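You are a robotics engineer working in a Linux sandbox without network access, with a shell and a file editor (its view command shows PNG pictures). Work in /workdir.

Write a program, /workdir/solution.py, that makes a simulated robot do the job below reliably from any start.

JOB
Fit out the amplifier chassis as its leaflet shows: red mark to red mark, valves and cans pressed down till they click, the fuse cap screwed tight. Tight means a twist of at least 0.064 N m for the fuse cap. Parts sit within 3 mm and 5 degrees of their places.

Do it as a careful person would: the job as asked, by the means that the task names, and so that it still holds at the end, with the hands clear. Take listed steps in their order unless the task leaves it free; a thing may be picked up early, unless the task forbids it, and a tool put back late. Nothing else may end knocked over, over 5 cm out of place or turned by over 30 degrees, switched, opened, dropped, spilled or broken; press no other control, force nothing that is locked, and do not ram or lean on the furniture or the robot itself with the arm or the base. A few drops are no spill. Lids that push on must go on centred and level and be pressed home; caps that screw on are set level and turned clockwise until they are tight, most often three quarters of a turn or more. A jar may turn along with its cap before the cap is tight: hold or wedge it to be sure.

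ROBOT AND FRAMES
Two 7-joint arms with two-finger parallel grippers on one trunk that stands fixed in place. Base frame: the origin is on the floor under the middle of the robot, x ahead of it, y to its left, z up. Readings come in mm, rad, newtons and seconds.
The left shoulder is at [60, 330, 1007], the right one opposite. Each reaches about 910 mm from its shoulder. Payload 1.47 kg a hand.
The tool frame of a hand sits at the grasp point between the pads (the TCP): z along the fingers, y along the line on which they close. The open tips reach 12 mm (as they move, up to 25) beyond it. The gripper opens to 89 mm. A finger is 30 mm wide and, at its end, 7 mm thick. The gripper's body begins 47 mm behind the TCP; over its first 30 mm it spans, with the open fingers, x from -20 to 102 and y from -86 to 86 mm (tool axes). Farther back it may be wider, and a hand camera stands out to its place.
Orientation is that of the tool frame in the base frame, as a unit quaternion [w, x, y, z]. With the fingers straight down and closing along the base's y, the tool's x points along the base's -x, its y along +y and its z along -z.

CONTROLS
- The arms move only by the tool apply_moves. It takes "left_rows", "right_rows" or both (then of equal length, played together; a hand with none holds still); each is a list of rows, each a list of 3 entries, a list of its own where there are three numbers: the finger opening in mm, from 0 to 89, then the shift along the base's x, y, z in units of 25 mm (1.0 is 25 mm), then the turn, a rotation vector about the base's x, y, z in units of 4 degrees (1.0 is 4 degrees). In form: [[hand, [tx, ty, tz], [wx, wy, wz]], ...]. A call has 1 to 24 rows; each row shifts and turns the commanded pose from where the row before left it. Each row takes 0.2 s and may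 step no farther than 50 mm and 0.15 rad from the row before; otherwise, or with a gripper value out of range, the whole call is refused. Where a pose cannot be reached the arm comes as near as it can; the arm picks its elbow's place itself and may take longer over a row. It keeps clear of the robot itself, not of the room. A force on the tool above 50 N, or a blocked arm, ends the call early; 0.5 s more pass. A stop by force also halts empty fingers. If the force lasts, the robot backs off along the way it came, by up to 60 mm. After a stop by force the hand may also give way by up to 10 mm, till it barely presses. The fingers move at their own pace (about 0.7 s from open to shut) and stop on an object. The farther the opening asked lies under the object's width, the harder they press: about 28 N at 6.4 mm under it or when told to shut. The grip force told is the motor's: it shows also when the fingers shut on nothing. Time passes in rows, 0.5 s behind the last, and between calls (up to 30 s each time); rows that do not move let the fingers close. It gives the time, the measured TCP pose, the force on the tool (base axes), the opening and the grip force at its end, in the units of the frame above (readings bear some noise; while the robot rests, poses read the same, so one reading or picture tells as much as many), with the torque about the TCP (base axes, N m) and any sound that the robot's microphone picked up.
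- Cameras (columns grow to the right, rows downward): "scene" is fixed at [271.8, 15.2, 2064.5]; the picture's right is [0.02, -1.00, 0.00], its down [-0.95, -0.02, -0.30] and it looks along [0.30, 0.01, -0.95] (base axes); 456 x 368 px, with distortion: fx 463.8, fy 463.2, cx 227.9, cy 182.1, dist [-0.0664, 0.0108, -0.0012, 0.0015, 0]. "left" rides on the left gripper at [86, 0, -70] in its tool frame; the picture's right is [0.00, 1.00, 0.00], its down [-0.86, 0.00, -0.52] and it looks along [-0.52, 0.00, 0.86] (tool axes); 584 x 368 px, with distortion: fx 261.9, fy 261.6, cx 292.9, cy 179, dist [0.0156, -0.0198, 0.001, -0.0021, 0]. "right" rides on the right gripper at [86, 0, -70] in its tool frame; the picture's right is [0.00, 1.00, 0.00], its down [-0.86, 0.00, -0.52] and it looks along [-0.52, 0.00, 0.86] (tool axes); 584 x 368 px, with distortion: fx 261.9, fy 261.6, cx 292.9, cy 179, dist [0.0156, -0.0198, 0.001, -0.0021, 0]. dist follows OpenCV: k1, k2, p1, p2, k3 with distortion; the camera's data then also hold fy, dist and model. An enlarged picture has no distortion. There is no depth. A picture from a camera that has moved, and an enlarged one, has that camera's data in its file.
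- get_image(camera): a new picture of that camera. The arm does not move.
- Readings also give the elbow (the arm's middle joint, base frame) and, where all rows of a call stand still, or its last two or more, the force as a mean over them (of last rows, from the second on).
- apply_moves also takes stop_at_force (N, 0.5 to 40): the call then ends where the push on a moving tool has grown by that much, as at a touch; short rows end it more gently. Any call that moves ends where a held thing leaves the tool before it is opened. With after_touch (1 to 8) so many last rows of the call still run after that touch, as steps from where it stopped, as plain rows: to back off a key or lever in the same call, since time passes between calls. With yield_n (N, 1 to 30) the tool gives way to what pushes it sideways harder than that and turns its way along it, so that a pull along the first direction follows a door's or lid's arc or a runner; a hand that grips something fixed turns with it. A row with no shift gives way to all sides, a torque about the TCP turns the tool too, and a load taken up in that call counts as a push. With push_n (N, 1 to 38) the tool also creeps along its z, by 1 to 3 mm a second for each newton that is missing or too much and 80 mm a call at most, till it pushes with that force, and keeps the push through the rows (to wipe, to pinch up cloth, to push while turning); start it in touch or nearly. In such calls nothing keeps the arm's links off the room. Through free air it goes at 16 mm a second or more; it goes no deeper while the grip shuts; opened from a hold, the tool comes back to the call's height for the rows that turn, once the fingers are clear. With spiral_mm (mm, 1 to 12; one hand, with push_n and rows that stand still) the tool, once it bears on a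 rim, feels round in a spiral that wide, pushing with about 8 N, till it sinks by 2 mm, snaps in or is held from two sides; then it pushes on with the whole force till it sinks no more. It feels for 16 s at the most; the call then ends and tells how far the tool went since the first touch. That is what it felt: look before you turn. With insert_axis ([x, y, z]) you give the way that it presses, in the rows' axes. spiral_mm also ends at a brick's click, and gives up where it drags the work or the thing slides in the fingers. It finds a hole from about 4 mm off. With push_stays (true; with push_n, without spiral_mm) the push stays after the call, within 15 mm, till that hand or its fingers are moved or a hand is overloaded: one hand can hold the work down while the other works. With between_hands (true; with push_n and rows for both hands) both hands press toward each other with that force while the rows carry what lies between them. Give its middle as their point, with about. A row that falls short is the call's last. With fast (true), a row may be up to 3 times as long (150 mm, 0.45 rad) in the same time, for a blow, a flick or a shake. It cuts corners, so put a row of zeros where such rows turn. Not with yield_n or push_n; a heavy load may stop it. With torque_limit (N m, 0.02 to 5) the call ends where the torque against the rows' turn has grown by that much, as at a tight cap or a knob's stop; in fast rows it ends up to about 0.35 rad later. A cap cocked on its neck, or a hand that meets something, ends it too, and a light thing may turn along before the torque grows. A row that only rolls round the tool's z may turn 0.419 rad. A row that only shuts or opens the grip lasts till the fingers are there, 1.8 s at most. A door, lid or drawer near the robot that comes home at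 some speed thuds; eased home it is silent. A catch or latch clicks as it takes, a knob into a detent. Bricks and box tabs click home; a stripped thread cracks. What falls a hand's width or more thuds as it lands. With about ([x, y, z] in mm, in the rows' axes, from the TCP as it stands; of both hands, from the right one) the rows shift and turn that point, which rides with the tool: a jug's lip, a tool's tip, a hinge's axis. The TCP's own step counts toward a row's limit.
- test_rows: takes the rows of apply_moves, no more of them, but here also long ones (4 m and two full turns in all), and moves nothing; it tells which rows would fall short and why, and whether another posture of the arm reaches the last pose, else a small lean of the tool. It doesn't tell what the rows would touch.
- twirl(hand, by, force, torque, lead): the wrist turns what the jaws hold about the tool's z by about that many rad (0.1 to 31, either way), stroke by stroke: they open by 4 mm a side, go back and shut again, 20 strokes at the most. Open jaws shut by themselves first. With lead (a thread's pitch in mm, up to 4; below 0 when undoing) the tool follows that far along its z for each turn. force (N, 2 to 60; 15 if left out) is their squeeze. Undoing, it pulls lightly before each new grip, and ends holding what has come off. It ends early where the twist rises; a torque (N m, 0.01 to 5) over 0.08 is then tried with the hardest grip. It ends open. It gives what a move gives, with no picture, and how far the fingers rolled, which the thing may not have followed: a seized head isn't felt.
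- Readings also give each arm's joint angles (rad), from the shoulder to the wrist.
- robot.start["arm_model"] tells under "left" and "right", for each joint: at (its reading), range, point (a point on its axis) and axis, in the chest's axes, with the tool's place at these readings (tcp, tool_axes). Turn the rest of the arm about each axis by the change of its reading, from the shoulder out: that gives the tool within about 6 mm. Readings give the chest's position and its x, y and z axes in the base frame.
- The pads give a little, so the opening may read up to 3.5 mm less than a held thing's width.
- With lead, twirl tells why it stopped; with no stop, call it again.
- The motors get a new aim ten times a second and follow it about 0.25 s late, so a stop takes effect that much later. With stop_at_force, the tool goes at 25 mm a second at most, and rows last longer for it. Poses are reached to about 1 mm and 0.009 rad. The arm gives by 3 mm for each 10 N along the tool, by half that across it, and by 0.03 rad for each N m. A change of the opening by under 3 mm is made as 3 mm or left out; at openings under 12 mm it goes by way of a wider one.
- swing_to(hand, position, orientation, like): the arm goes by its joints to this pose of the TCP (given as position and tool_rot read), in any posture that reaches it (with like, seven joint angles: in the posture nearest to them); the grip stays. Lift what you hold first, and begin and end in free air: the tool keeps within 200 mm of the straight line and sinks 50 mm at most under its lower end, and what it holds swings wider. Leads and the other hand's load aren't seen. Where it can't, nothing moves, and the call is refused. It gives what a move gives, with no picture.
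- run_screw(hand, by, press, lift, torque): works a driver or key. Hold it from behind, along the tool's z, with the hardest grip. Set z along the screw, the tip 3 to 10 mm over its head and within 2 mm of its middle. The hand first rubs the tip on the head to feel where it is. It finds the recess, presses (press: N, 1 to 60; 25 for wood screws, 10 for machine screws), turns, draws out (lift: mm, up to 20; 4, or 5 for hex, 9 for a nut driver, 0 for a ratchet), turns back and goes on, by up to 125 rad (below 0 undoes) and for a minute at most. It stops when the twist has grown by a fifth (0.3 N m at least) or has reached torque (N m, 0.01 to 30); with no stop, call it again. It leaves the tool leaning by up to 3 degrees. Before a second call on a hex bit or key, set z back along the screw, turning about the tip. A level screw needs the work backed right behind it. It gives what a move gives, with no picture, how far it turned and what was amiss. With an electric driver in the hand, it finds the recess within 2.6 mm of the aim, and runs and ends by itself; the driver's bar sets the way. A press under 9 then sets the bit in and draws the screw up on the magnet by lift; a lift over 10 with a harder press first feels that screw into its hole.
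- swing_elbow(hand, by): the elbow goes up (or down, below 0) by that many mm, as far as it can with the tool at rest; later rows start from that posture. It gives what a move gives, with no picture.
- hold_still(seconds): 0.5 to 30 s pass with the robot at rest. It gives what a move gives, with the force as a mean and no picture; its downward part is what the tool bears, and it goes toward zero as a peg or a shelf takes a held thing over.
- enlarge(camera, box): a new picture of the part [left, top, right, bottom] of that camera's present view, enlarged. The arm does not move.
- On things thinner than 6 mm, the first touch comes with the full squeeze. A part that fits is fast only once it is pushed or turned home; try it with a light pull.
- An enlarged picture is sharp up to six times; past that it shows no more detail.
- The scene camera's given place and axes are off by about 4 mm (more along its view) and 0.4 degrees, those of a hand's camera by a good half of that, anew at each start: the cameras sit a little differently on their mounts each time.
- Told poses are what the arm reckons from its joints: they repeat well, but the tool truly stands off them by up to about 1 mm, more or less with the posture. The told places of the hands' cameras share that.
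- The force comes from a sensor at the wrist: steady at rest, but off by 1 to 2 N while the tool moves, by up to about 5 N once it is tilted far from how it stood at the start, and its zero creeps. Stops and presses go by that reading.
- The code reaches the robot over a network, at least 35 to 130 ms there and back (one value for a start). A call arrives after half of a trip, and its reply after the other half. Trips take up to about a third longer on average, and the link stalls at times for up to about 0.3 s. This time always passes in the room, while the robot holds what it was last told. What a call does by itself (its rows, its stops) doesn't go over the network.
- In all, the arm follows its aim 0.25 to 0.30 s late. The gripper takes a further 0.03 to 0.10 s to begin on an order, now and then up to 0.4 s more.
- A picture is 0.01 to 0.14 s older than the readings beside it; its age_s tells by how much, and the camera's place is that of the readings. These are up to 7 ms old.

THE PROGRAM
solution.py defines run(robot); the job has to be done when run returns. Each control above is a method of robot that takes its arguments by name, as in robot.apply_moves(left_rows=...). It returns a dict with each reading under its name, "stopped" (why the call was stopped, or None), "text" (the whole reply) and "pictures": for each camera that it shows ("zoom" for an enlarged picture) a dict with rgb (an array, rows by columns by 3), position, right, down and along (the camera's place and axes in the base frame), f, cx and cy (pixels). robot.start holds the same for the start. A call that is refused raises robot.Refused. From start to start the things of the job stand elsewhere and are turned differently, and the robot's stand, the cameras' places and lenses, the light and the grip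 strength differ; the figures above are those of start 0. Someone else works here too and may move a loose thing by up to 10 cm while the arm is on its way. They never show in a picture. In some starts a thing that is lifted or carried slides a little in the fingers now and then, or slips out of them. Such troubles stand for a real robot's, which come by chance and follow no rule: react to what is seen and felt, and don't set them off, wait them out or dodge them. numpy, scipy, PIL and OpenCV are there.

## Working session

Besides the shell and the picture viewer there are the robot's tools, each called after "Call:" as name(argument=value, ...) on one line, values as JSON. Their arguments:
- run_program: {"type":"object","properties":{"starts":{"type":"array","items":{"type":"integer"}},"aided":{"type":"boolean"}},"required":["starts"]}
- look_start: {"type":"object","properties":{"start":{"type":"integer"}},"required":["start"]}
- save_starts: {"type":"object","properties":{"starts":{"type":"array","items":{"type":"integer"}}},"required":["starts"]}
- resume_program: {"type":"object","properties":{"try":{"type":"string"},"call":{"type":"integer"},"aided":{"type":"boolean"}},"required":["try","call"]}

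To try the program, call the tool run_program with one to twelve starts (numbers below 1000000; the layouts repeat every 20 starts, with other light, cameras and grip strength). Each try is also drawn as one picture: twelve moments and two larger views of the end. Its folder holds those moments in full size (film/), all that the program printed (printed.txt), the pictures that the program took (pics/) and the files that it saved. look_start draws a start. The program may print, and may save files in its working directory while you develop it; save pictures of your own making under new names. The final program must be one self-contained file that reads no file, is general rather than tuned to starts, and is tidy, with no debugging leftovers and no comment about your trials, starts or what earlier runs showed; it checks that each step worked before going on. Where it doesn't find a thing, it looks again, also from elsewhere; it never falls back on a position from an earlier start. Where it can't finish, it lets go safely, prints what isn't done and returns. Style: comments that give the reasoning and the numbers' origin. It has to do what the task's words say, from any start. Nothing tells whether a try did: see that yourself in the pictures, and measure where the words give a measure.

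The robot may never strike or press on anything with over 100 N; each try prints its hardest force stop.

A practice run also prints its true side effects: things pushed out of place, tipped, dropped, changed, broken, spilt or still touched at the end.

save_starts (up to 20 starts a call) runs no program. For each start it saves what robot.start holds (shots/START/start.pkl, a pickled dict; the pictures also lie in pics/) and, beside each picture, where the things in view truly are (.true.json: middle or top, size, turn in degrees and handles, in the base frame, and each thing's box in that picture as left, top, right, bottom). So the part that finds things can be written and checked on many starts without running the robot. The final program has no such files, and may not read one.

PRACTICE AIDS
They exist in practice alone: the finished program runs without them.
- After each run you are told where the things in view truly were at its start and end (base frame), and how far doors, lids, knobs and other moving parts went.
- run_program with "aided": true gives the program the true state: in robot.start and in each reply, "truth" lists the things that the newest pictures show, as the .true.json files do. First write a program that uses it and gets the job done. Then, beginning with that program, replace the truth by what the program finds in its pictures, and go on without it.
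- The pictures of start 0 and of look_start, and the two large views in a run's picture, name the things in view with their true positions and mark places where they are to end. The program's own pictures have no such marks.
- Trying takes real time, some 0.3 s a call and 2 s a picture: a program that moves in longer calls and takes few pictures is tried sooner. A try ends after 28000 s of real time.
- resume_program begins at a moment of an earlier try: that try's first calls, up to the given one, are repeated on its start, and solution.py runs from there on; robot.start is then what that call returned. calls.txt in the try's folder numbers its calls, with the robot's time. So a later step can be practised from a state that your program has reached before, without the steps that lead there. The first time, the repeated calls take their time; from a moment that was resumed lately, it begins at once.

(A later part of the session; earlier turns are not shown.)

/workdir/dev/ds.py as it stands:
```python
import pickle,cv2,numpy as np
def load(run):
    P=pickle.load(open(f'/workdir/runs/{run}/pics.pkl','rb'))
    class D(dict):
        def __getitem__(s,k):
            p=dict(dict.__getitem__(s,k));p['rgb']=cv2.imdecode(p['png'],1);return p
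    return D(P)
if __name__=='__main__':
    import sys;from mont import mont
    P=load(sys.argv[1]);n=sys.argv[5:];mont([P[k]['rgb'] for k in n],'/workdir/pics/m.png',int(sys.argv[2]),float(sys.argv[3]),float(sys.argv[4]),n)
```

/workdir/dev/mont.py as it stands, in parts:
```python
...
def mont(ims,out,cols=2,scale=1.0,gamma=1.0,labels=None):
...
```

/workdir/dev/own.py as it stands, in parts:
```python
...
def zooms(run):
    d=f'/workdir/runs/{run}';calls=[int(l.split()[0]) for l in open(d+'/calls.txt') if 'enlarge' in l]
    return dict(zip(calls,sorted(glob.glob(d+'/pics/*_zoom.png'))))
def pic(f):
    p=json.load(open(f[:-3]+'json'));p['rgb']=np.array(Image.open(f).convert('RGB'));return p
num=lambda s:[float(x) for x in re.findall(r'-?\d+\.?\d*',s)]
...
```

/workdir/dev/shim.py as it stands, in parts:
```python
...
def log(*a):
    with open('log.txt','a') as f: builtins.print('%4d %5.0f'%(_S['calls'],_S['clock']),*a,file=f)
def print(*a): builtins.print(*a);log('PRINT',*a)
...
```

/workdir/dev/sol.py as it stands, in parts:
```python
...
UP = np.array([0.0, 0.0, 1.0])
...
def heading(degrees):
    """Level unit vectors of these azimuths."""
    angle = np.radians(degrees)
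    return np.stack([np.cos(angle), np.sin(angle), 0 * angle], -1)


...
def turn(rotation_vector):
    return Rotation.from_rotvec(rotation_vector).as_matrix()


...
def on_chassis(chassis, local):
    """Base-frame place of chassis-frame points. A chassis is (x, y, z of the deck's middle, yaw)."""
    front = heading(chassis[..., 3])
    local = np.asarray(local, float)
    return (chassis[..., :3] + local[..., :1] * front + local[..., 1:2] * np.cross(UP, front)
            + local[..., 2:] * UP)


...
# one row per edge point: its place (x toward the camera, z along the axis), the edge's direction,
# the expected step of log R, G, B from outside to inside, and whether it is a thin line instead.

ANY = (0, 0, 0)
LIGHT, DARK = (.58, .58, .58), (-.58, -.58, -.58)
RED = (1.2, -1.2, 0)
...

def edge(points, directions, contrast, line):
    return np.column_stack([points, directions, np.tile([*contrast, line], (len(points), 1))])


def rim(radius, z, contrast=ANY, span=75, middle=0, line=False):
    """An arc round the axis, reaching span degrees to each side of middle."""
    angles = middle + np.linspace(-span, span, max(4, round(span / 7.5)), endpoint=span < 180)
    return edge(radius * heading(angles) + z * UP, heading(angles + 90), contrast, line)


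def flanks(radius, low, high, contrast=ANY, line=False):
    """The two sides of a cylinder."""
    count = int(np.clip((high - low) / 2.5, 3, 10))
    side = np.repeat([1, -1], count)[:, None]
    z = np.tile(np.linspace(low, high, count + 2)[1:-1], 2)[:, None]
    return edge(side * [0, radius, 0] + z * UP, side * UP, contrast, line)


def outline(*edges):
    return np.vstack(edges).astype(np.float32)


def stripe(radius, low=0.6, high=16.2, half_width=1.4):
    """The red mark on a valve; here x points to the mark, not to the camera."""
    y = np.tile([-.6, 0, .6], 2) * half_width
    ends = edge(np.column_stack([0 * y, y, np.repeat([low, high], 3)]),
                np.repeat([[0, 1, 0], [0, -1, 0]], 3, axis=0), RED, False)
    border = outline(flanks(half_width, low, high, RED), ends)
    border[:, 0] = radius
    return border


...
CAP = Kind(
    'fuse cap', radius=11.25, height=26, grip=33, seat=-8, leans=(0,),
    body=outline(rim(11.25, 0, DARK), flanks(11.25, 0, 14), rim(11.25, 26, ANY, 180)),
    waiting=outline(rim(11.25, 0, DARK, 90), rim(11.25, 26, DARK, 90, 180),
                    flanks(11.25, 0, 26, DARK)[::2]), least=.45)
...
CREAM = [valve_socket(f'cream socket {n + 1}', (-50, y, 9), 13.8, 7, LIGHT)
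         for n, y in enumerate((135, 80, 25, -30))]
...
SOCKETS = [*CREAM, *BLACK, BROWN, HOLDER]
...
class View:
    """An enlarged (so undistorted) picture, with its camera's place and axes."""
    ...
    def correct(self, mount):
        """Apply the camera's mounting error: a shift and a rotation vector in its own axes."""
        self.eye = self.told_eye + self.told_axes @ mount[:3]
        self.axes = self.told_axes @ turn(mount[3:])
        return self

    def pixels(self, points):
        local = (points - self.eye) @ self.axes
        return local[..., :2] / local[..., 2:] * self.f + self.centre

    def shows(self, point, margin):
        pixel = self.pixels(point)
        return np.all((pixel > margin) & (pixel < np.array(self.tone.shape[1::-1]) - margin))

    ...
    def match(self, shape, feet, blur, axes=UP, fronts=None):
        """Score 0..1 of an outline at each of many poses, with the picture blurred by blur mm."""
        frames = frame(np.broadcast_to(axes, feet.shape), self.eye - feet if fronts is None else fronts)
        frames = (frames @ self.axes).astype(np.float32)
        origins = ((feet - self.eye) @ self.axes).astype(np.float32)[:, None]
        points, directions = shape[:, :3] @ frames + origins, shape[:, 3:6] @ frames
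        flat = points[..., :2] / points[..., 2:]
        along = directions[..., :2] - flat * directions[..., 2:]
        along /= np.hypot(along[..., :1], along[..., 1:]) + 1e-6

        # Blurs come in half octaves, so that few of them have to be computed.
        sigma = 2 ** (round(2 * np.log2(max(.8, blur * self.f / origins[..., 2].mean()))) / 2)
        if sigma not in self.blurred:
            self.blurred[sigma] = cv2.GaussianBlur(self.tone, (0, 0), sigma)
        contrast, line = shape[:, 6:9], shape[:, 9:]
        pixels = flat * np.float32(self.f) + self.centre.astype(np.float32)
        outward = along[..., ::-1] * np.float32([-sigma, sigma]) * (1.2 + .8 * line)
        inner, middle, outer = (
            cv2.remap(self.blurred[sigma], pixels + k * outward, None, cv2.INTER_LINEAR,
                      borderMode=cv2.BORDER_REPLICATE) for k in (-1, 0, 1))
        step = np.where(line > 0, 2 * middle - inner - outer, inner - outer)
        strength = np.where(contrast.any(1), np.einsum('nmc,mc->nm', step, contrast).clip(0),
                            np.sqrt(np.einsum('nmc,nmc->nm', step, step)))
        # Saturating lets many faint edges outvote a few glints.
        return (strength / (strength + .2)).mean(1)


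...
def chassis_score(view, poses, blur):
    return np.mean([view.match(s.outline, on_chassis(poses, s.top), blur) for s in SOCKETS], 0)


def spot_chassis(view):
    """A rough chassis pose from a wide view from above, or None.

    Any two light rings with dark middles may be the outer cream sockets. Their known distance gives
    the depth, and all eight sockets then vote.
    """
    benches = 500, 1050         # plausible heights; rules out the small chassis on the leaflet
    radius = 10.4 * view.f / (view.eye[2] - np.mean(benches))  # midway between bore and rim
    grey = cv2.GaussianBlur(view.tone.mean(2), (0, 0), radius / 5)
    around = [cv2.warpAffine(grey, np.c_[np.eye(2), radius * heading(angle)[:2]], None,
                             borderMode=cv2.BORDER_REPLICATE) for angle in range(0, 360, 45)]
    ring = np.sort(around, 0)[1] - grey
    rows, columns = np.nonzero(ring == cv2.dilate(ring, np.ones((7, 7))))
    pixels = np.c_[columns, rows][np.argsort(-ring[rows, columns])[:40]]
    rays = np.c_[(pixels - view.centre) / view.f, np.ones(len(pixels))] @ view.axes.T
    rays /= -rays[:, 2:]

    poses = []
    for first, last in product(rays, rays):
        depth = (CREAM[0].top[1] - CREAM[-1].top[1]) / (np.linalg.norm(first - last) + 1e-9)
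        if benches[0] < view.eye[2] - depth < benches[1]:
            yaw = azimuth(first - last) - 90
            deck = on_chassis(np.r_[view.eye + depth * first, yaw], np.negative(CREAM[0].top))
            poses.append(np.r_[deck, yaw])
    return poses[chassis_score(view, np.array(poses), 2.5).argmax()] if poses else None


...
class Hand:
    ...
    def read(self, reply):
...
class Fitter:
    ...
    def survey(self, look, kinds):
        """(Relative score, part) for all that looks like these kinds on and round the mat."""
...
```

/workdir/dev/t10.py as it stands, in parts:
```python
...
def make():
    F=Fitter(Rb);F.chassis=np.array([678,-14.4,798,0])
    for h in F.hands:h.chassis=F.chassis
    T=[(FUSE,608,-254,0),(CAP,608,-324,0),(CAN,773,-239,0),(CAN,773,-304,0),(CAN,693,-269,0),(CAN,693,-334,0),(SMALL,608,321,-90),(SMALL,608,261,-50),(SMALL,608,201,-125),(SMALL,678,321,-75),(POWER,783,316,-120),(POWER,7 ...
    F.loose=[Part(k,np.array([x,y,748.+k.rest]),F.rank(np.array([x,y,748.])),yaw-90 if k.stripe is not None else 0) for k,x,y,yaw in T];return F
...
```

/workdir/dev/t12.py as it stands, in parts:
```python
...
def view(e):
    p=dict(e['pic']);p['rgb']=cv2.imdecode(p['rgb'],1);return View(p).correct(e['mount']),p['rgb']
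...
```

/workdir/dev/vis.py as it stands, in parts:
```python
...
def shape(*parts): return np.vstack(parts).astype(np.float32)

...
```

```bash
cd /workdir; for r in runs/024_start* runs/021_start13; do grep -h "survey" $r/log.txt | python -c "
import sys,re
for l in sys.stdin:
    F=re.findall(r'(\w+ ?\w?) +\[ *(\S+) +(\S+) *\] (\S+);',l);B={}
    for n,x,y,q in F:B.setdefault(n.strip(),[]).append((q,x,y))
    print('$r'[-8:],l[:4],' | '.join(n+' '+' '.join(q if n!='fuse c' else q+'@'+x+y for q,x,y in v[:6]) for n,v in sorted(B.items())))
"; done
```

```text
_start20   36 fuse 1.71 1.21 | fuse c 1.18@609.-323. | power 1.95 1.88 1.69 1.01 | screen 1.86 1.86 1.86 1.85 1.04 1.00 | small 1.96 1.95 1.75 1.73 1.35 1.27
_start20  103 power 1.95 1.92 1.68 1.05 | screen 1.86 1.86 1.86 1.85 1.03 1.02 | small 2.00 1.94 1.76 1.74 1.32 1.24
_start20  139 fuse c 1.13@652.-277. 1.07@618.263. 1.06@629.264. | power 2.28 2.23 2.16 1.20 1.19 1.07 | screen 1.81 1.80 1.80 1.79 | small 1.93 1.85 1.80 1.63 1.49 1.38
_start21   36 fuse 1.50 1.07 1.06 1.03 | fuse c 1.51@608.-326. | power 1.95 1.91 1.72 1.08 1.02 | screen 1.78 1.78 1.73 1.73 | small 1.88 1.85 1.73 1.57 1.41 1.20
_start22   36 fuse 1.59 1.14 1.05 1.02 | fuse c 1.61@606.-324. | power 1.99 1.91 1.71 1.06 1.03 1.02 | screen 1.84 1.83 1.82 1.81 | small 1.68 1.62 1.61 1.58 1.28 1.26
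_start23   36 fuse 1.67 1.15 | fuse c 1.73@609.-324. | power 1.95 1.66 1.52 1.12 1.07 1.05 | screen 1.87 1.86 1.85 1.84 | small 1.72 1.71 1.60 1.45 1.42 1.39
_start24   36 fuse 1.75 1.19 | fuse c 1.54@608.-325. 1.00@697.216. | power 1.91 1.89 1.84 1.13 1.12 | screen 1.87 1.86 1.86 1.85 1.07 | small 2.04 1.96 1.86 1.63 1.44 1.38
_start25   36 fuse 1.60 1.19 | fuse c 1.37@608.-324. | power 2.18 2.14 2.00 1.06 | screen 1.84 1.83 1.83 1.82 | small 2.01 1.97 1.91 1.91 1.30 1.28
_start25  336 screen 1.83 1.83 1.80 1.56 1.56 1.54
_start26   36 fuse 1.74 1.35 1.09 1.08 1.08 1.05 | fuse c 1.34@608.-322. 1.16@779.269. 1.14@614.338. 1.11@783.326. 1.10@796.350. 1.05@686.339. | power 2.36 2.25 1.82 1.14 1.13 1.09 | screen 1.84 1.84 1.84 1.83 | small 2.08 1.98 1.94 1.86 1.61 1.49
_start26  323 screen 1.84 1.84 1.84 1.83 1.41 1.40
_start27   36 fuse 1.56 1.13 | fuse c 1.31@609.-324. 1.23@609.-324. | power 1.91 1.69 1.58 1.08 | screen 1.80 1.80 1.79 1.79 1.01 | small 1.91 1.87 1.69 1.62 1.28 1.23
_start28   36 fuse 1.53 1.14 1.09 1.08 | fuse c 1.51@609.-323. | power 2.02 1.99 1.87 1.04 1.03 1.02 | screen 1.87 1.86 1.85 1.85 | small 1.82 1.61 1.56 1.55 1.42 1.16
_start29   36 fuse 1.77 1.13 1.03 1.03 1.03 | fuse c 1.66@607.-324. 1.02@683.202. 1.01@606.-319. | power 2.02 1.93 1.92 1.04 1.02 1.00 | screen 1.88 1.88 1.87 1.85 | small 1.73 1.67 1.58 1.47 1.46 1.35
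_start30   36 fuse 1.45 1.16 1.05 1.04 1.01 | fuse c 1.49@608.-323. | power 1.96 1.96 1.70 1.02 | screen 1.81 1.81 1.79 1.79 | small 1.88 1.59 1.47 1.42 1.38 1.35
_start30   95 fuse c 1.09@645.-248. | power 1.97 1.95 1.70 1.03 1.02 | screen 1.81 1.81 1.79 1.79 | small 1.87 1.58 1.46 1.40 1.39 1.36
_start31   30 
_start31   51 fuse 1.57 1.33 1.26 1.23 1.19 1.18 | fuse c 1.61@609.-325. 1.10@620.263. 1.04@631.265. | power 2.32 2.30 2.17 1.18 1.18 1.07 | screen 1.82 1.78 1.76 1.73 | small 1.91 1.89 1.84 1.58 1.55 1.46
_start13   36 fuse 1.76 1.09 | fuse c 1.57@608.-323. | power 1.99 1.82 1.57 1.18 1.13 1.13 | screen 1.90 1.88 1.88 1.88 | small 1.71 1.70 1.63 1.46 1.35 1.26
_start13   96 fuse c 1.26@649.-279. 1.00@609.202. | power 1.99 1.83 1.60 1.17 1.16 1.12 | screen 1.90 1.89 1.88 1.87 | small 1.71 1.69 1.62 1.49 1.33 1.26
```

```bash
cd /workdir; grep -h "survey\|stock\|TASK screen\|PRINT" runs/024_start25/log.txt | tail -9 | cut -c1-330; grep -h "survey\|stock\|TASK screen\|PRINT" runs/024_start26/log.txt | tail -9 | cut -c1-330;  head -5 runs/024_start31/log.txt | cut -c1-200; cd dev; cat > t15.py <<'E'
from own import zooms,pic;from sol import *;from mont import mont
def crop(run,calls,P,n=130):
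    Z=zooms(run);best=None
    for c in calls:
        if c not in Z:continue
        p=pic(Z[c]);v=View(p)
        if v.shows(np.array(P,float),n//2+5):
            u=v.pixels(np.array(P,float)).round().astype(int);return p['rgb'][u[1]-n//2:u[1]+n//2,u[0]-n//2:u[0]+n//2]
I=[crop('024_start20',range(27,37),(608,-324,761)),crop('024_start20',range(93,104),(651,-276,761)),crop('024_start30',range(85,96),(645,-248,761)),crop('024_start26',range(27,37),(608,-324,761)),crop('024_start26',range(27,37),(779,269,761)),crop('024_start26',range(27,37),(614,338,761)),crop('024_start23',range(27,37),(608,-324,761)),crop('024_start24',range(27,37),(697,216,761))]
mont([i for i in I if i is not None],'../pics/m.png',4,2,.7)
Z=zooms('024_start31');mont([pic(Z[c])['rgb'] for c in list(Z)[:2]],'../pics/m2.png',2,.7,1)
E
python t15.py
```

```text
 289   462 TASK screening can cream socket 1 right [ 773.   -239.39  746.42] side 37 spin -46 lean 20 grip 46 open 43
 315   509 TASK screening can cream socket 2 right [ 772.89 -304.32  746.42] side -40 spin -2 lean 20 grip 46 open 43
 322   521 PRINT Looking again: the screening can is no longer where it was.
 336   529 survey screen [ 693. -334.] 1.83; screen [ 693. -270.] 1.83; screen [ 816. -354.] 1.80; screen [669. 303.] 1.56; screen [602. 187.] 1.56; screen [602. 245.] 1.54; screen [602. 303.] 1.50;
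 336   529 stock screen [ 816.1 -354. ] 90; screen [ 693.3 -334.3] 90; screen [ 693.3 -269.5] 90;
 336   529 TASK screening can cream socket 2 right [ 816.1  -353.98  746.42] side 4 spin -2 lean 20 grip 46 open 37
 364   574 TASK screening can cream socket 3 right [ 693.35 -269.54  746.42] side -43 spin 0 lean 20 grip 46 open 43
 390   610 TASK screening can cream socket 4 right [ 693.35 -334.26  746.42] side -42 spin -0 lean 20 grip 46 open 43
 418   653 PRINT All parts are fitted.
 300   472 TASK screening can cream socket 1 right [ 772.7  -237.78  748.33] side 37 spin -47 lean 20 grip 46 open 43
 309   491 PRINT Looking again: the screening can is no longer where it was.
 323   500 survey screen [ 788. -190.] 1.84; screen [ 773. -303.] 1.84; screen [ 693. -333.] 1.84; screen [ 693. -268.] 1.83; screen [599. 235.] 1.41; screen [599. 177.] 1.40; screen [667. 293.] 1.40; screen [599. 293.] 1.35;
 323   500 stock screen [ 692.8 -332.6] 90; screen [ 772.6 -302.7] 90; screen [ 692.9 -267.8] 90; screen [ 788.  -189.7] 90;
 323   500 TASK screening can cream socket 1 right [ 788.   -189.75  748.33] side -19 spin 30 lean 14 grip 52 open 43
 348   543 TASK screening can cream socket 2 right [ 772.63 -302.71  748.33] side 2 spin -0 lean 20 grip 46 open 37
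 375   581 TASK screening can cream socket 3 right [ 692.87 -267.83  748.33] side -42 spin 0 lean 20 grip 46 open 43
 402   617 TASK screening can cream socket 4 right [ 692.85 -332.57  748.33] side -42 spin -0 lean 20 grip 46 open 43
 434   662 PRINT All parts are fitted.
   4     7 chassis [ 583.04   -8.86  776.62 -177.59] 0.3477647
   7     9 chassis [676.86 -15.85 800.54   0.22] 0.7741384
  19    25 cal [-0.53 -0.17  1.02] [-0.08 -0.24  0.17] [676.54 -13.57 798.29  -0.  ]
  30    42 cal [ 0.47 -1.17 -6.05] [-0.03  0.15  0.17] [678.87 -14.85 796.51   0.09]
  30    42 survey
```

View /workdir/pics/m.png

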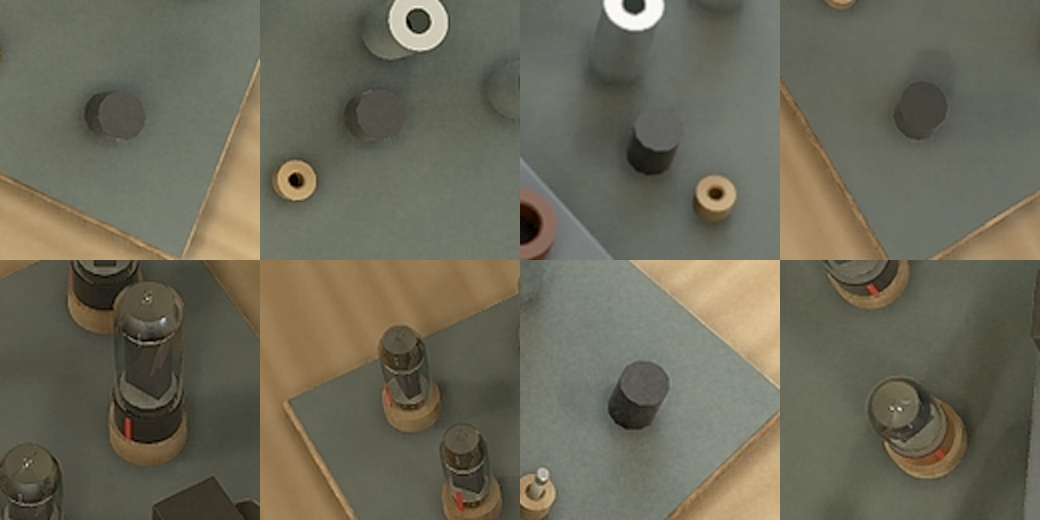

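View /workdir/pics/m2.png

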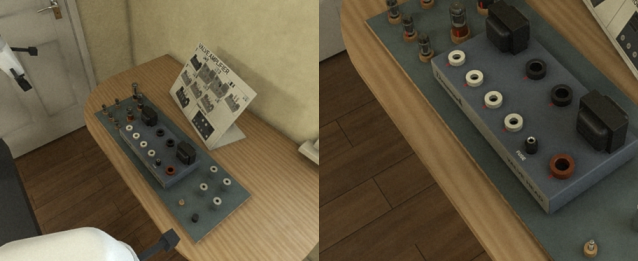

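```bash
cd /workdir/dev; cat > surv.py <<'E'
# dataset of surveys: views (already corrected) per run
from own import zooms,pic,num;from sol import *;import glob,re
def surveys(run):
    Z=zooms(run);ch=[];cal=[];out=[];prev=0
    for l in open(f'/workdir/runs/{run}/log.txt'):
        n=int(l.split()[0])
        if re.match(r'\s*\d+\s+\d+ chassis',l):ch.append(num(l.split('chassis')[1]))
        if ' cal ' in l:cal.append(num(l.split('cal')[1]))
        if re.match(r'\s*\d+\s+\d+ survey \w',l):
            C=np.mean([c[6:] for c in cal],0);S=np.array(ch[0][:4]);V=[]
            calls=[c for c in Z if c<=n][-10:];scene=pic(Z[calls[-1]])['position'][2]>1300
            for c in calls:
                v=View(pic(Z[c]))
                if scene:
                    R=turn(UP*np.radians(C[3]-S[3]));v.eye=C[:3]+R@(v.eye-S[:3]);v.axes=R@v.axes
                else:
                    m=cal[0 if v.eye[1]>0 else 1];v.correct(np.r_[m[:3],np.radians(m[3:6])])
                V.append(v)
            out.append((run,n,scene,C,V))
    return out
RUNS=[r.split('/')[-1] for r in sorted(glob.glob('/workdir/runs/02[14]_start*'))]
E
cat > t16.py <<'E'
from surv import *;from multiprocessing import Pool
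def job(run):
    Z=zooms(run);v=View(pic(Z[list(Z)[0]]));c=spot_chassis(v);true=np.array([678,-14.4,798,0])
    d=[np.linalg.norm(v.pixels(on_chassis(c,s.top))-v.pixels(on_chassis(true,s.top))) for s in SOCKETS]
    return '%s err %.0f px  z %.0f yaw %.1f score %.2f dist/depth %.2f'%(run,max(d),c[2],c[3],chassis_score(v,c[None],2.5)[0],((true[:3]-v.eye)@v.axes[:,2])/(v.eye[2]-775))
if __name__=='__main__':print('\n'.join(Pool(2).map(job,RUNS)))
E
python t16.py
```

```text
021_start11 err 5 px  z 791 yaw 0.1 score 0.75 dist/depth 1.01
021_start13 err 2 px  z 801 yaw -0.3 score 0.77 dist/depth 1.01
021_start16 err 4 px  z 797 yaw -0.2 score 0.77 dist/depth 1.09
021_start17 err 4 px  z 794 yaw -0.7 score 0.74 dist/depth 1.01
021_start18 err 3 px  z 793 yaw 0.0 score 0.75 dist/depth 1.28
021_start2 err 3 px  z 788 yaw 0.7 score 0.76 dist/depth 0.99
021_start3 err 3 px  z 795 yaw 1.2 score 0.72 dist/depth 1.03
021_start9 err 4 px  z 783 yaw -0.0 score 0.76 dist/depth 1.00
024_start20 err 4 px  z 795 yaw 0.3 score 0.77 dist/depth 0.99
024_start21 err 1 px  z 792 yaw 1.1 score 0.76 dist/depth 1.00
024_start22 err 3 px  z 802 yaw -0.0 score 0.74 dist/depth 1.02
024_start23 err 2 px  z 798 yaw 0.6 score 0.77 dist/depth 1.03
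024_start24 err 3 px  z 806 yaw -0.1 score 0.77 dist/depth 1.00
024_start25 err 2 px  z 801 yaw -1.0 score 0.76 dist/depth 1.01
024_start26 err 5 px  z 801 yaw 0.5 score 0.76 dist/depth 1.08
024_start27 err 1 px  z 797 yaw -0.9 score 0.73 dist/depth 1.00
024_start28 err 5 px  z 786 yaw -0.1 score 0.77 dist/depth 1.01
024_start29 err 2 px  z 805 yaw 0.8 score 0.77 dist/depth 1.08
024_start30 err 2 px  z 799 yaw -0.5 score 0.73 dist/depth 1.06
024_start31 err 84 px  z 772 yaw -175.9 score 0.40 dist/depth 1.24
```

```bash
cd /workdir/dev; cat > t17.py <<'E'
from surv import *;from ds import load
true=np.array([678,-14.4,798,0])
def views():
    for run in RUNS:
        Z=zooms(run);yield run,View(pic(Z[list(Z)[0]]))
    Z=zooms('024_start31');yield 'hand31',View(pic(Z[list(Z)[2]]))
    for r in sorted(glob.glob('/workdir/runs/017*')):yield r[-11:],View(load(r.split('/')[-1])['Sfull'])
def ranks(view,ring):
    rows,columns=np.nonzero(ring==cv2.dilate(ring,np.ones((7,7))));o=np.argsort(-ring[rows,columns]);px=np.c_[columns,rows][o]
    return [int(np.argmax(np.linalg.norm(px-view.pixels(on_chassis(true,s.top)),axis=1)<7)) for s in CREAM]
def rings(view,radius):
    grey=cv2.GaussianBlur(view.tone.mean(2),(0,0),radius/5)
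    around=[cv2.warpAffine(grey,np.c_[np.eye(2),radius*heading(a)[:2]],None,borderMode=cv2.BORDER_REPLICATE) for a in range(0,360,45)]
    return np.sort(around,0)[1]-grey
for run,v in views():
    r=10.4*v.f/(v.eye[2]-775);A=[rings(v,r*k) for k in(1,.75)]
    print(run,'r %.1f'%r,ranks(v,A[0]),ranks(v,A[1]),ranks(v,np.maximum(*A)))
E
python t17.py
```

```text
021_start11 r 3.8 [0, 3, 2, 1] [0, 3, 2, 1] [0, 3, 2, 1]
021_start13 r 3.4 [0, 1, 2, 3] [4, 6, 5, 10] [2, 3, 5, 6]
021_start16 r 3.6 [6, 7, 5, 0] [3, 1, 2, 0] [3, 1, 2, 0]
021_start17 r 3.5 [3, 0, 2, 1] [4, 0, 2, 1] [4, 0, 2, 1]
021_start18 r 5.0 [6, 9, 7, 11] [2, 3, 0, 1] [2, 3, 0, 1]
021_start2 r 3.7 [3, 1, 0, 2] [10, 9, 1, 12] [3, 1, 0, 2]
021_start3 r 3.6 [1, 0, 2, 3] [1, 0, 2, 3] [1, 0, 2, 3]
021_start9 r 3.5 [0, 2, 1, 3] [2, 3, 4, 7] [0, 2, 1, 3]
024_start20 r 3.7 [2, 1, 0, 3] [3, 2, 1, 6] [2, 1, 0, 3]
024_start21 r 3.9 [3, 0, 2, 1] [3, 1, 2, 0] [3, 0, 2, 1]
024_start22 r 3.5 [1, 0, 2, 3] [1, 0, 3, 2] [1, 0, 2, 3]
024_start23 r 3.6 [3, 2, 0, 1] [7, 6, 5, 1] [4, 3, 0, 2]
024_start24 r 3.7 [0, 1, 3, 2] [4, 6, 5, 7] [0, 1, 3, 2]
024_start25 r 3.0 [1, 5, 3, 0] [0, 6, 4, 2] [0, 6, 4, 2]
024_start26 r 3.7 [4, 7, 0, 2] [0, 3, 1, 7] [0, 5, 1, 3]
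024_start27 r 3.3 [2, 3, 1, 0] [4, 5, 2, 0] [4, 5, 2, 0]
024_start28 r 3.7 [2, 1, 3, 0] [5, 6, 7, 3] [5, 4, 6, 1]
024_start29 r 3.6 [0, 1, 3, 2] [3, 5, 6, 4] [0, 4, 6, 5]
024_start30 r 3.5 [0, 1, 3, 2] [0, 2, 3, 1] [0, 2, 3, 1]
024_start31 r 4.5 [119, 55, 13, 10] [13, 7, 4, 5] [18, 10, 4, 5]
hand31 r 5.6 [5, 4, 7, 6] [5, 4, 7, 6] [5, 4, 7, 6]
017_start10 r 3.8 [0, 1, 3, 2] [0, 3, 2, 1] [0, 3, 2, 1]
017_start11 r 3.8 [2, 3, 1, 0] [2, 3, 1, 0] [2, 3, 1, 0]
017_start12 r 3.8 [0, 2, 3, 1] [0, 3, 2, 1] [0, 3, 2, 1]
017_start13 r 3.4 [0, 3, 1, 2] [4, 6, 5, 8] [2, 6, 4, 5]
017_start14 r 3.7 [3, 2, 1, 0] [7, 4, 5, 3] [7, 4, 5, 3]
017_start15 r 3.8 [1, 3, 2, 0] [6, 10, 5, 1] [1, 3, 2, 0]
017_start16 r 3.6 [6, 7, 5, 0] [2, 1, 4, 0] [2, 1, 5, 0]
017_start17 r 3.5 [3, 0, 2, 1] [4, 0, 2, 1] [4, 0, 2, 1]
017_start18 r 5.0 [6, 5, 4, 10] [3, 2, 0, 1] [3, 2, 0, 1]
017_start19 r 4.2 [0, 2, 3, 1] [0, 2, 6, 7] [0, 2, 3, 1]
/017_start6 r 3.4 [0, 1, 2, 3] [5, 7, 4, 6] [3, 5, 6, 7]
/017_start9 r 3.5 [0, 3, 2, 1] [2, 6, 4, 5] [0, 5, 2, 1]
```

```bash
cd /workdir/dev; cp sol.py sol_v2.py; python - <<'E'
s=open('sol.py').read()
def rep(a,b,n=1):
    global s
    assert s.count(a)==n,(a,s.count(a));s=s.replace(a,b)
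rep("""# the expected step of log R, G, B from outside to inside, and whether it is a thin line instead.""",
"""# the expected step of log R, G, B from outside to inside, whether it is a thin line instead, and
# whether an edge there speaks for the thing (1) or against it (-1).""")
rep("""def edge(points, directions, contrast, line):
    return np.column_stack([points, directions, np.tile([*contrast, line], (len(points), 1))])
""","""def edge(points, directions, contrast, line=False, vote=1):
    return np.column_stack([points, directions, np.tile([*contrast, line, vote], (len(points), 1))])
""")
rep("""def outline(*edges):""",'''def plain(radius, z):
    """Places on a level face that shows no edges."""
    angles = np.arange(0, 360, 15)
    return edge(radius * heading(angles) + z * UP, heading(4 * angles), ANY, vote=-1)


def outline(*edges):''')
rep("axis=0), RED, False)","axis=0), RED)")
rep("contrast, line = shape[:, 6:9], shape[:, 9:]","contrast, line, votes = shape[:, 6:9], shape[:, 9:10], shape[:, 10]")
rep("return (strength / (strength + .2)).mean(1)","return strength / (strength + .2) @ votes / np.sum(votes > 0)")
rep("""    radius = 10.4 * view.f / (view.eye[2] - np.mean(benches))  # midway between bore and rim
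    grey = cv2.GaussianBlur(view.tone.mean(2), (0, 0), radius / 5)
    around = [cv2.warpAffine(grey, np.c_[np.eye(2), radius * heading(angle)[:2]], None,
                             borderMode=cv2.BORDER_REPLICATE) for angle in range(0, 360, 45)]
    ring = np.sort(around, 0)[1] - grey
""","""    ring = 0
    # 10.4 mm is midway between bore and rim; seen at a slant, the rings look smaller.
    for radius in np.array([10.4, 7.5]) * view.f / (view.eye[2] - np.mean(benches)):
        grey = cv2.GaussianBlur(view.tone.mean(2), (0, 0), radius / 5)
        around = [cv2.warpAffine(grey, np.c_[np.eye(2), radius * heading(angle)[:2]], None,
                                 borderMode=cv2.BORDER_REPLICATE) for angle in range(0, 360, 45)]
        ring = np.maximum(ring, np.sort(around, 0)[1] - grey)
""")
rep("ring == cv2.dilate(ring, np.ones((7, 7))))","ring == cv2.dilate(ring, np.ones((7, 7))))")
rep("[:40]]","[:60]]")
open('sol.py','w').write(s)
E
python t16.py | awk '{printf "%s:%s ",$1,$3}'; cat > t18.py <<'E'
from surv import *;from t10 import make;from multiprocessing import Pool
import sol
base=CAP.waiting
V={'base':(base,.33),'plain6':(outline(base,plain(6,26)),.22),'plain5':(outline(base,plain(5,26)),.22),
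 'any':(outline(rim(11.25,0,DARK,90),rim(11.25,26,ANY,90,180),flanks(11.25,0,26,DARK)[::2],plain(5,26)),.22),
 'full':(outline(rim(11.25,0,DARK,90),rim(11.25,26,DARK,90,180),flanks(11.25,0,26,DARK),plain(5,26),plain(2,26)),.15)}
MOVED={('024_start20',103):(651,-276),('024_start20',139):(651,-276),('024_start30',95):(645,-248),('021_start13',96):(648,-280)}
def job(run):
    out=[]
    for run,n,scene,C,views in surveys(run):
        if n>200:continue
        F=make();F.chassis=C;t=np.array(MOVED.get((run,n),(608,-324)));row=[]
        for name,(w,least) in V.items():
            it=iter(views);f=[(q*least,p.foot[:2]) for q,p in F.survey(lambda m:next(it),{replace(CAP,waiting=w,least=least)})]
            good=max([q for q,p in f if np.linalg.norm(p-t)<5],default=0);bad=max([(q,*p) for q,p in f if np.linalg.norm(p-t)>18],default=(0,0,0))
            row.append('%.2f/%.2f@%3.0f,%4.0f'%(good,*bad))
        out.append('%s %3d %s '%(run,n,'S' if scene else 'H')+'  '.join(row))
    return out
if __name__=='__main__':
    cv2.setNumThreads(1);print();print(list(V));print('\n'.join(sum(Pool(2).map(job,RUNS),[])))
E
time python t18.py
```

```text
021_start11:5 021_start13:2 021_start16:4 021_start17:4 021_start18:2 021_start2:3 021_start3:3 021_start9:4 024_start20:4 024_start21:1 024_start22:3 024_start23:2 024_start24:3 024_start25:2 024_start26:5 024_start27:1 024_start28:5 024_start29:2 024_start30:2 024_start31:2 
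['base', 'plain6', 'plain5', 'any', 'full']
021_start11  36 S 0.67/0.40@683, 163  0.60/0.26@677, 163  0.59/0.27@896, -98  0.59/0.30@896, -98  0.53/0.24@682, 163
021_start13  36 S 0.71/0.44@763, 247  0.65/0.30@699, 189  0.66/0.30@699, 189  0.66/0.33@696, 208  0.63/0.32@699, 189
021_start13  96 S 0.57/0.45@609, 202  0.52/0.29@699, 189  0.51/0.30@701, 189  0.51/0.33@699, 189  0.46/0.32@699, 189
021_start16  36 S 0.60/0.55@612, 337  0.51/0.34@795, 351  0.51/0.33@614, 280  0.51/0.40@802, 344  0.47/0.26@498,-387
021_start17  36 S 0.74/0.45@684, 202  0.68/0.29@517, 401  0.69/0.28@517, 401  0.69/0.31@506, 375  0.66/0.25@517, 401
021_start18  36 S 0.61/0.45@808, 302  0.57/0.25@600,-306  0.57/0.27@600,-307  0.58/0.31@712, 186  0.56/0.21@600,-308
021_start18  72 H 0.75/0.46@499,-420  0.66/0.31@818, 306  0.66/0.27@636, 265  0.66/0.31@634, 266  0.59/0.24@885, 296
021_start2  36 S 0.68/0.46@797, 319  0.60/0.27@513, 381  0.59/0.28@612, 330  0.59/0.32@694, 216  0.52/0.23@583,  78
021_start3  36 S 0.71/0.41@764, 236  0.66/0.26@529, 431  0.65/0.27@529, 431  0.64/0.32@764, 236  0.60/0.24@529, 431
021_start9  36 S 0.60/0.44@788, 330  0.55/0.27@805, 349  0.55/0.28@803, 349  0.55/0.33@780, 323  0.50/0.26@508,-401
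024_start20  36 S 0.53/0.44@612, 195  0.47/0.28@805, 351  0.45/0.30@805, 351  0.45/0.32@505, 364  0.39/0.29@505, 364
024_start20 103 S 0.00/0.43@612, 195  0.24/0.29@504, 365  0.24/0.29@504, 365  0.28/0.33@504, 365  0.19/0.30@505, 365
024_start20 139 H 0.51/0.48@618, 263  0.42/0.27@796, 247  0.42/0.30@796, 247  0.50/0.33@650, 267  0.40/0.24@884, 295
024_start21  36 S 0.68/0.43@799, 323  0.63/0.24@688, 333  0.63/0.25@765,-296  0.63/0.30@697, 213  0.57/0.24@683,-364
024_start22  36 S 0.72/0.39@804, 320  0.69/0.29@508, 380  0.70/0.31@508, 380  0.70/0.32@500, 355  0.67/0.31@508, 380
024_start23  36 S 0.78/0.39@800, 318  0.67/0.27@773,-231  0.68/0.27@773,-230  0.68/0.29@515, 400  0.63/0.24@515, 400
024_start24  36 S 0.69/0.45@697, 216  0.64/0.29@697, 216  0.64/0.28@805, 344  0.64/0.32@695, 216  0.60/0.25@804, 344
024_start25  36 S 0.62/0.42@793, 335  0.58/0.28@804, 351  0.58/0.29@803, 351  0.58/0.34@695, 221  0.54/0.27@803, 351
024_start26  36 S 0.60/0.52@779, 269  0.56/0.31@784, 326  0.57/0.34@783, 327  0.57/0.38@783, 327  0.54/0.30@808, 372
024_start27  36 S 0.59/0.45@500,-374  0.49/0.35@500,-375  0.49/0.37@500,-374  0.49/0.43@500,-374  0.43/0.37@500,-374
024_start28  36 S 0.68/0.39@615, 271  0.60/0.25@500, 363  0.60/0.25@499, 361  0.60/0.26@503, 372  0.53/0.20@683,-359
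024_start29  36 S 0.75/0.46@683, 202  0.70/0.26@687, 342  0.70/0.27@688, 342  0.70/0.32@764, 235  0.67/0.28@687, 342
024_start30  36 S 0.67/0.38@771,-232  0.63/0.30@692,-261  0.63/0.31@770,-232  0.63/0.31@770,-232  0.61/0.27@516, 409
024_start30  95 S 0.49/0.38@771,-232  0.45/0.30@692,-261  0.45/0.31@771,-231  0.50/0.31@515, 408  0.44/0.29@515, 408
024_start31  51 H 0.73/0.49@620, 263  0.66/0.28@796, 248  0.65/0.30@796, 248  0.65/0.32@796, 248  0.61/0.25@883, 295
real	2m31.277s
user	4m38.602s
sys	0m16.641s
```

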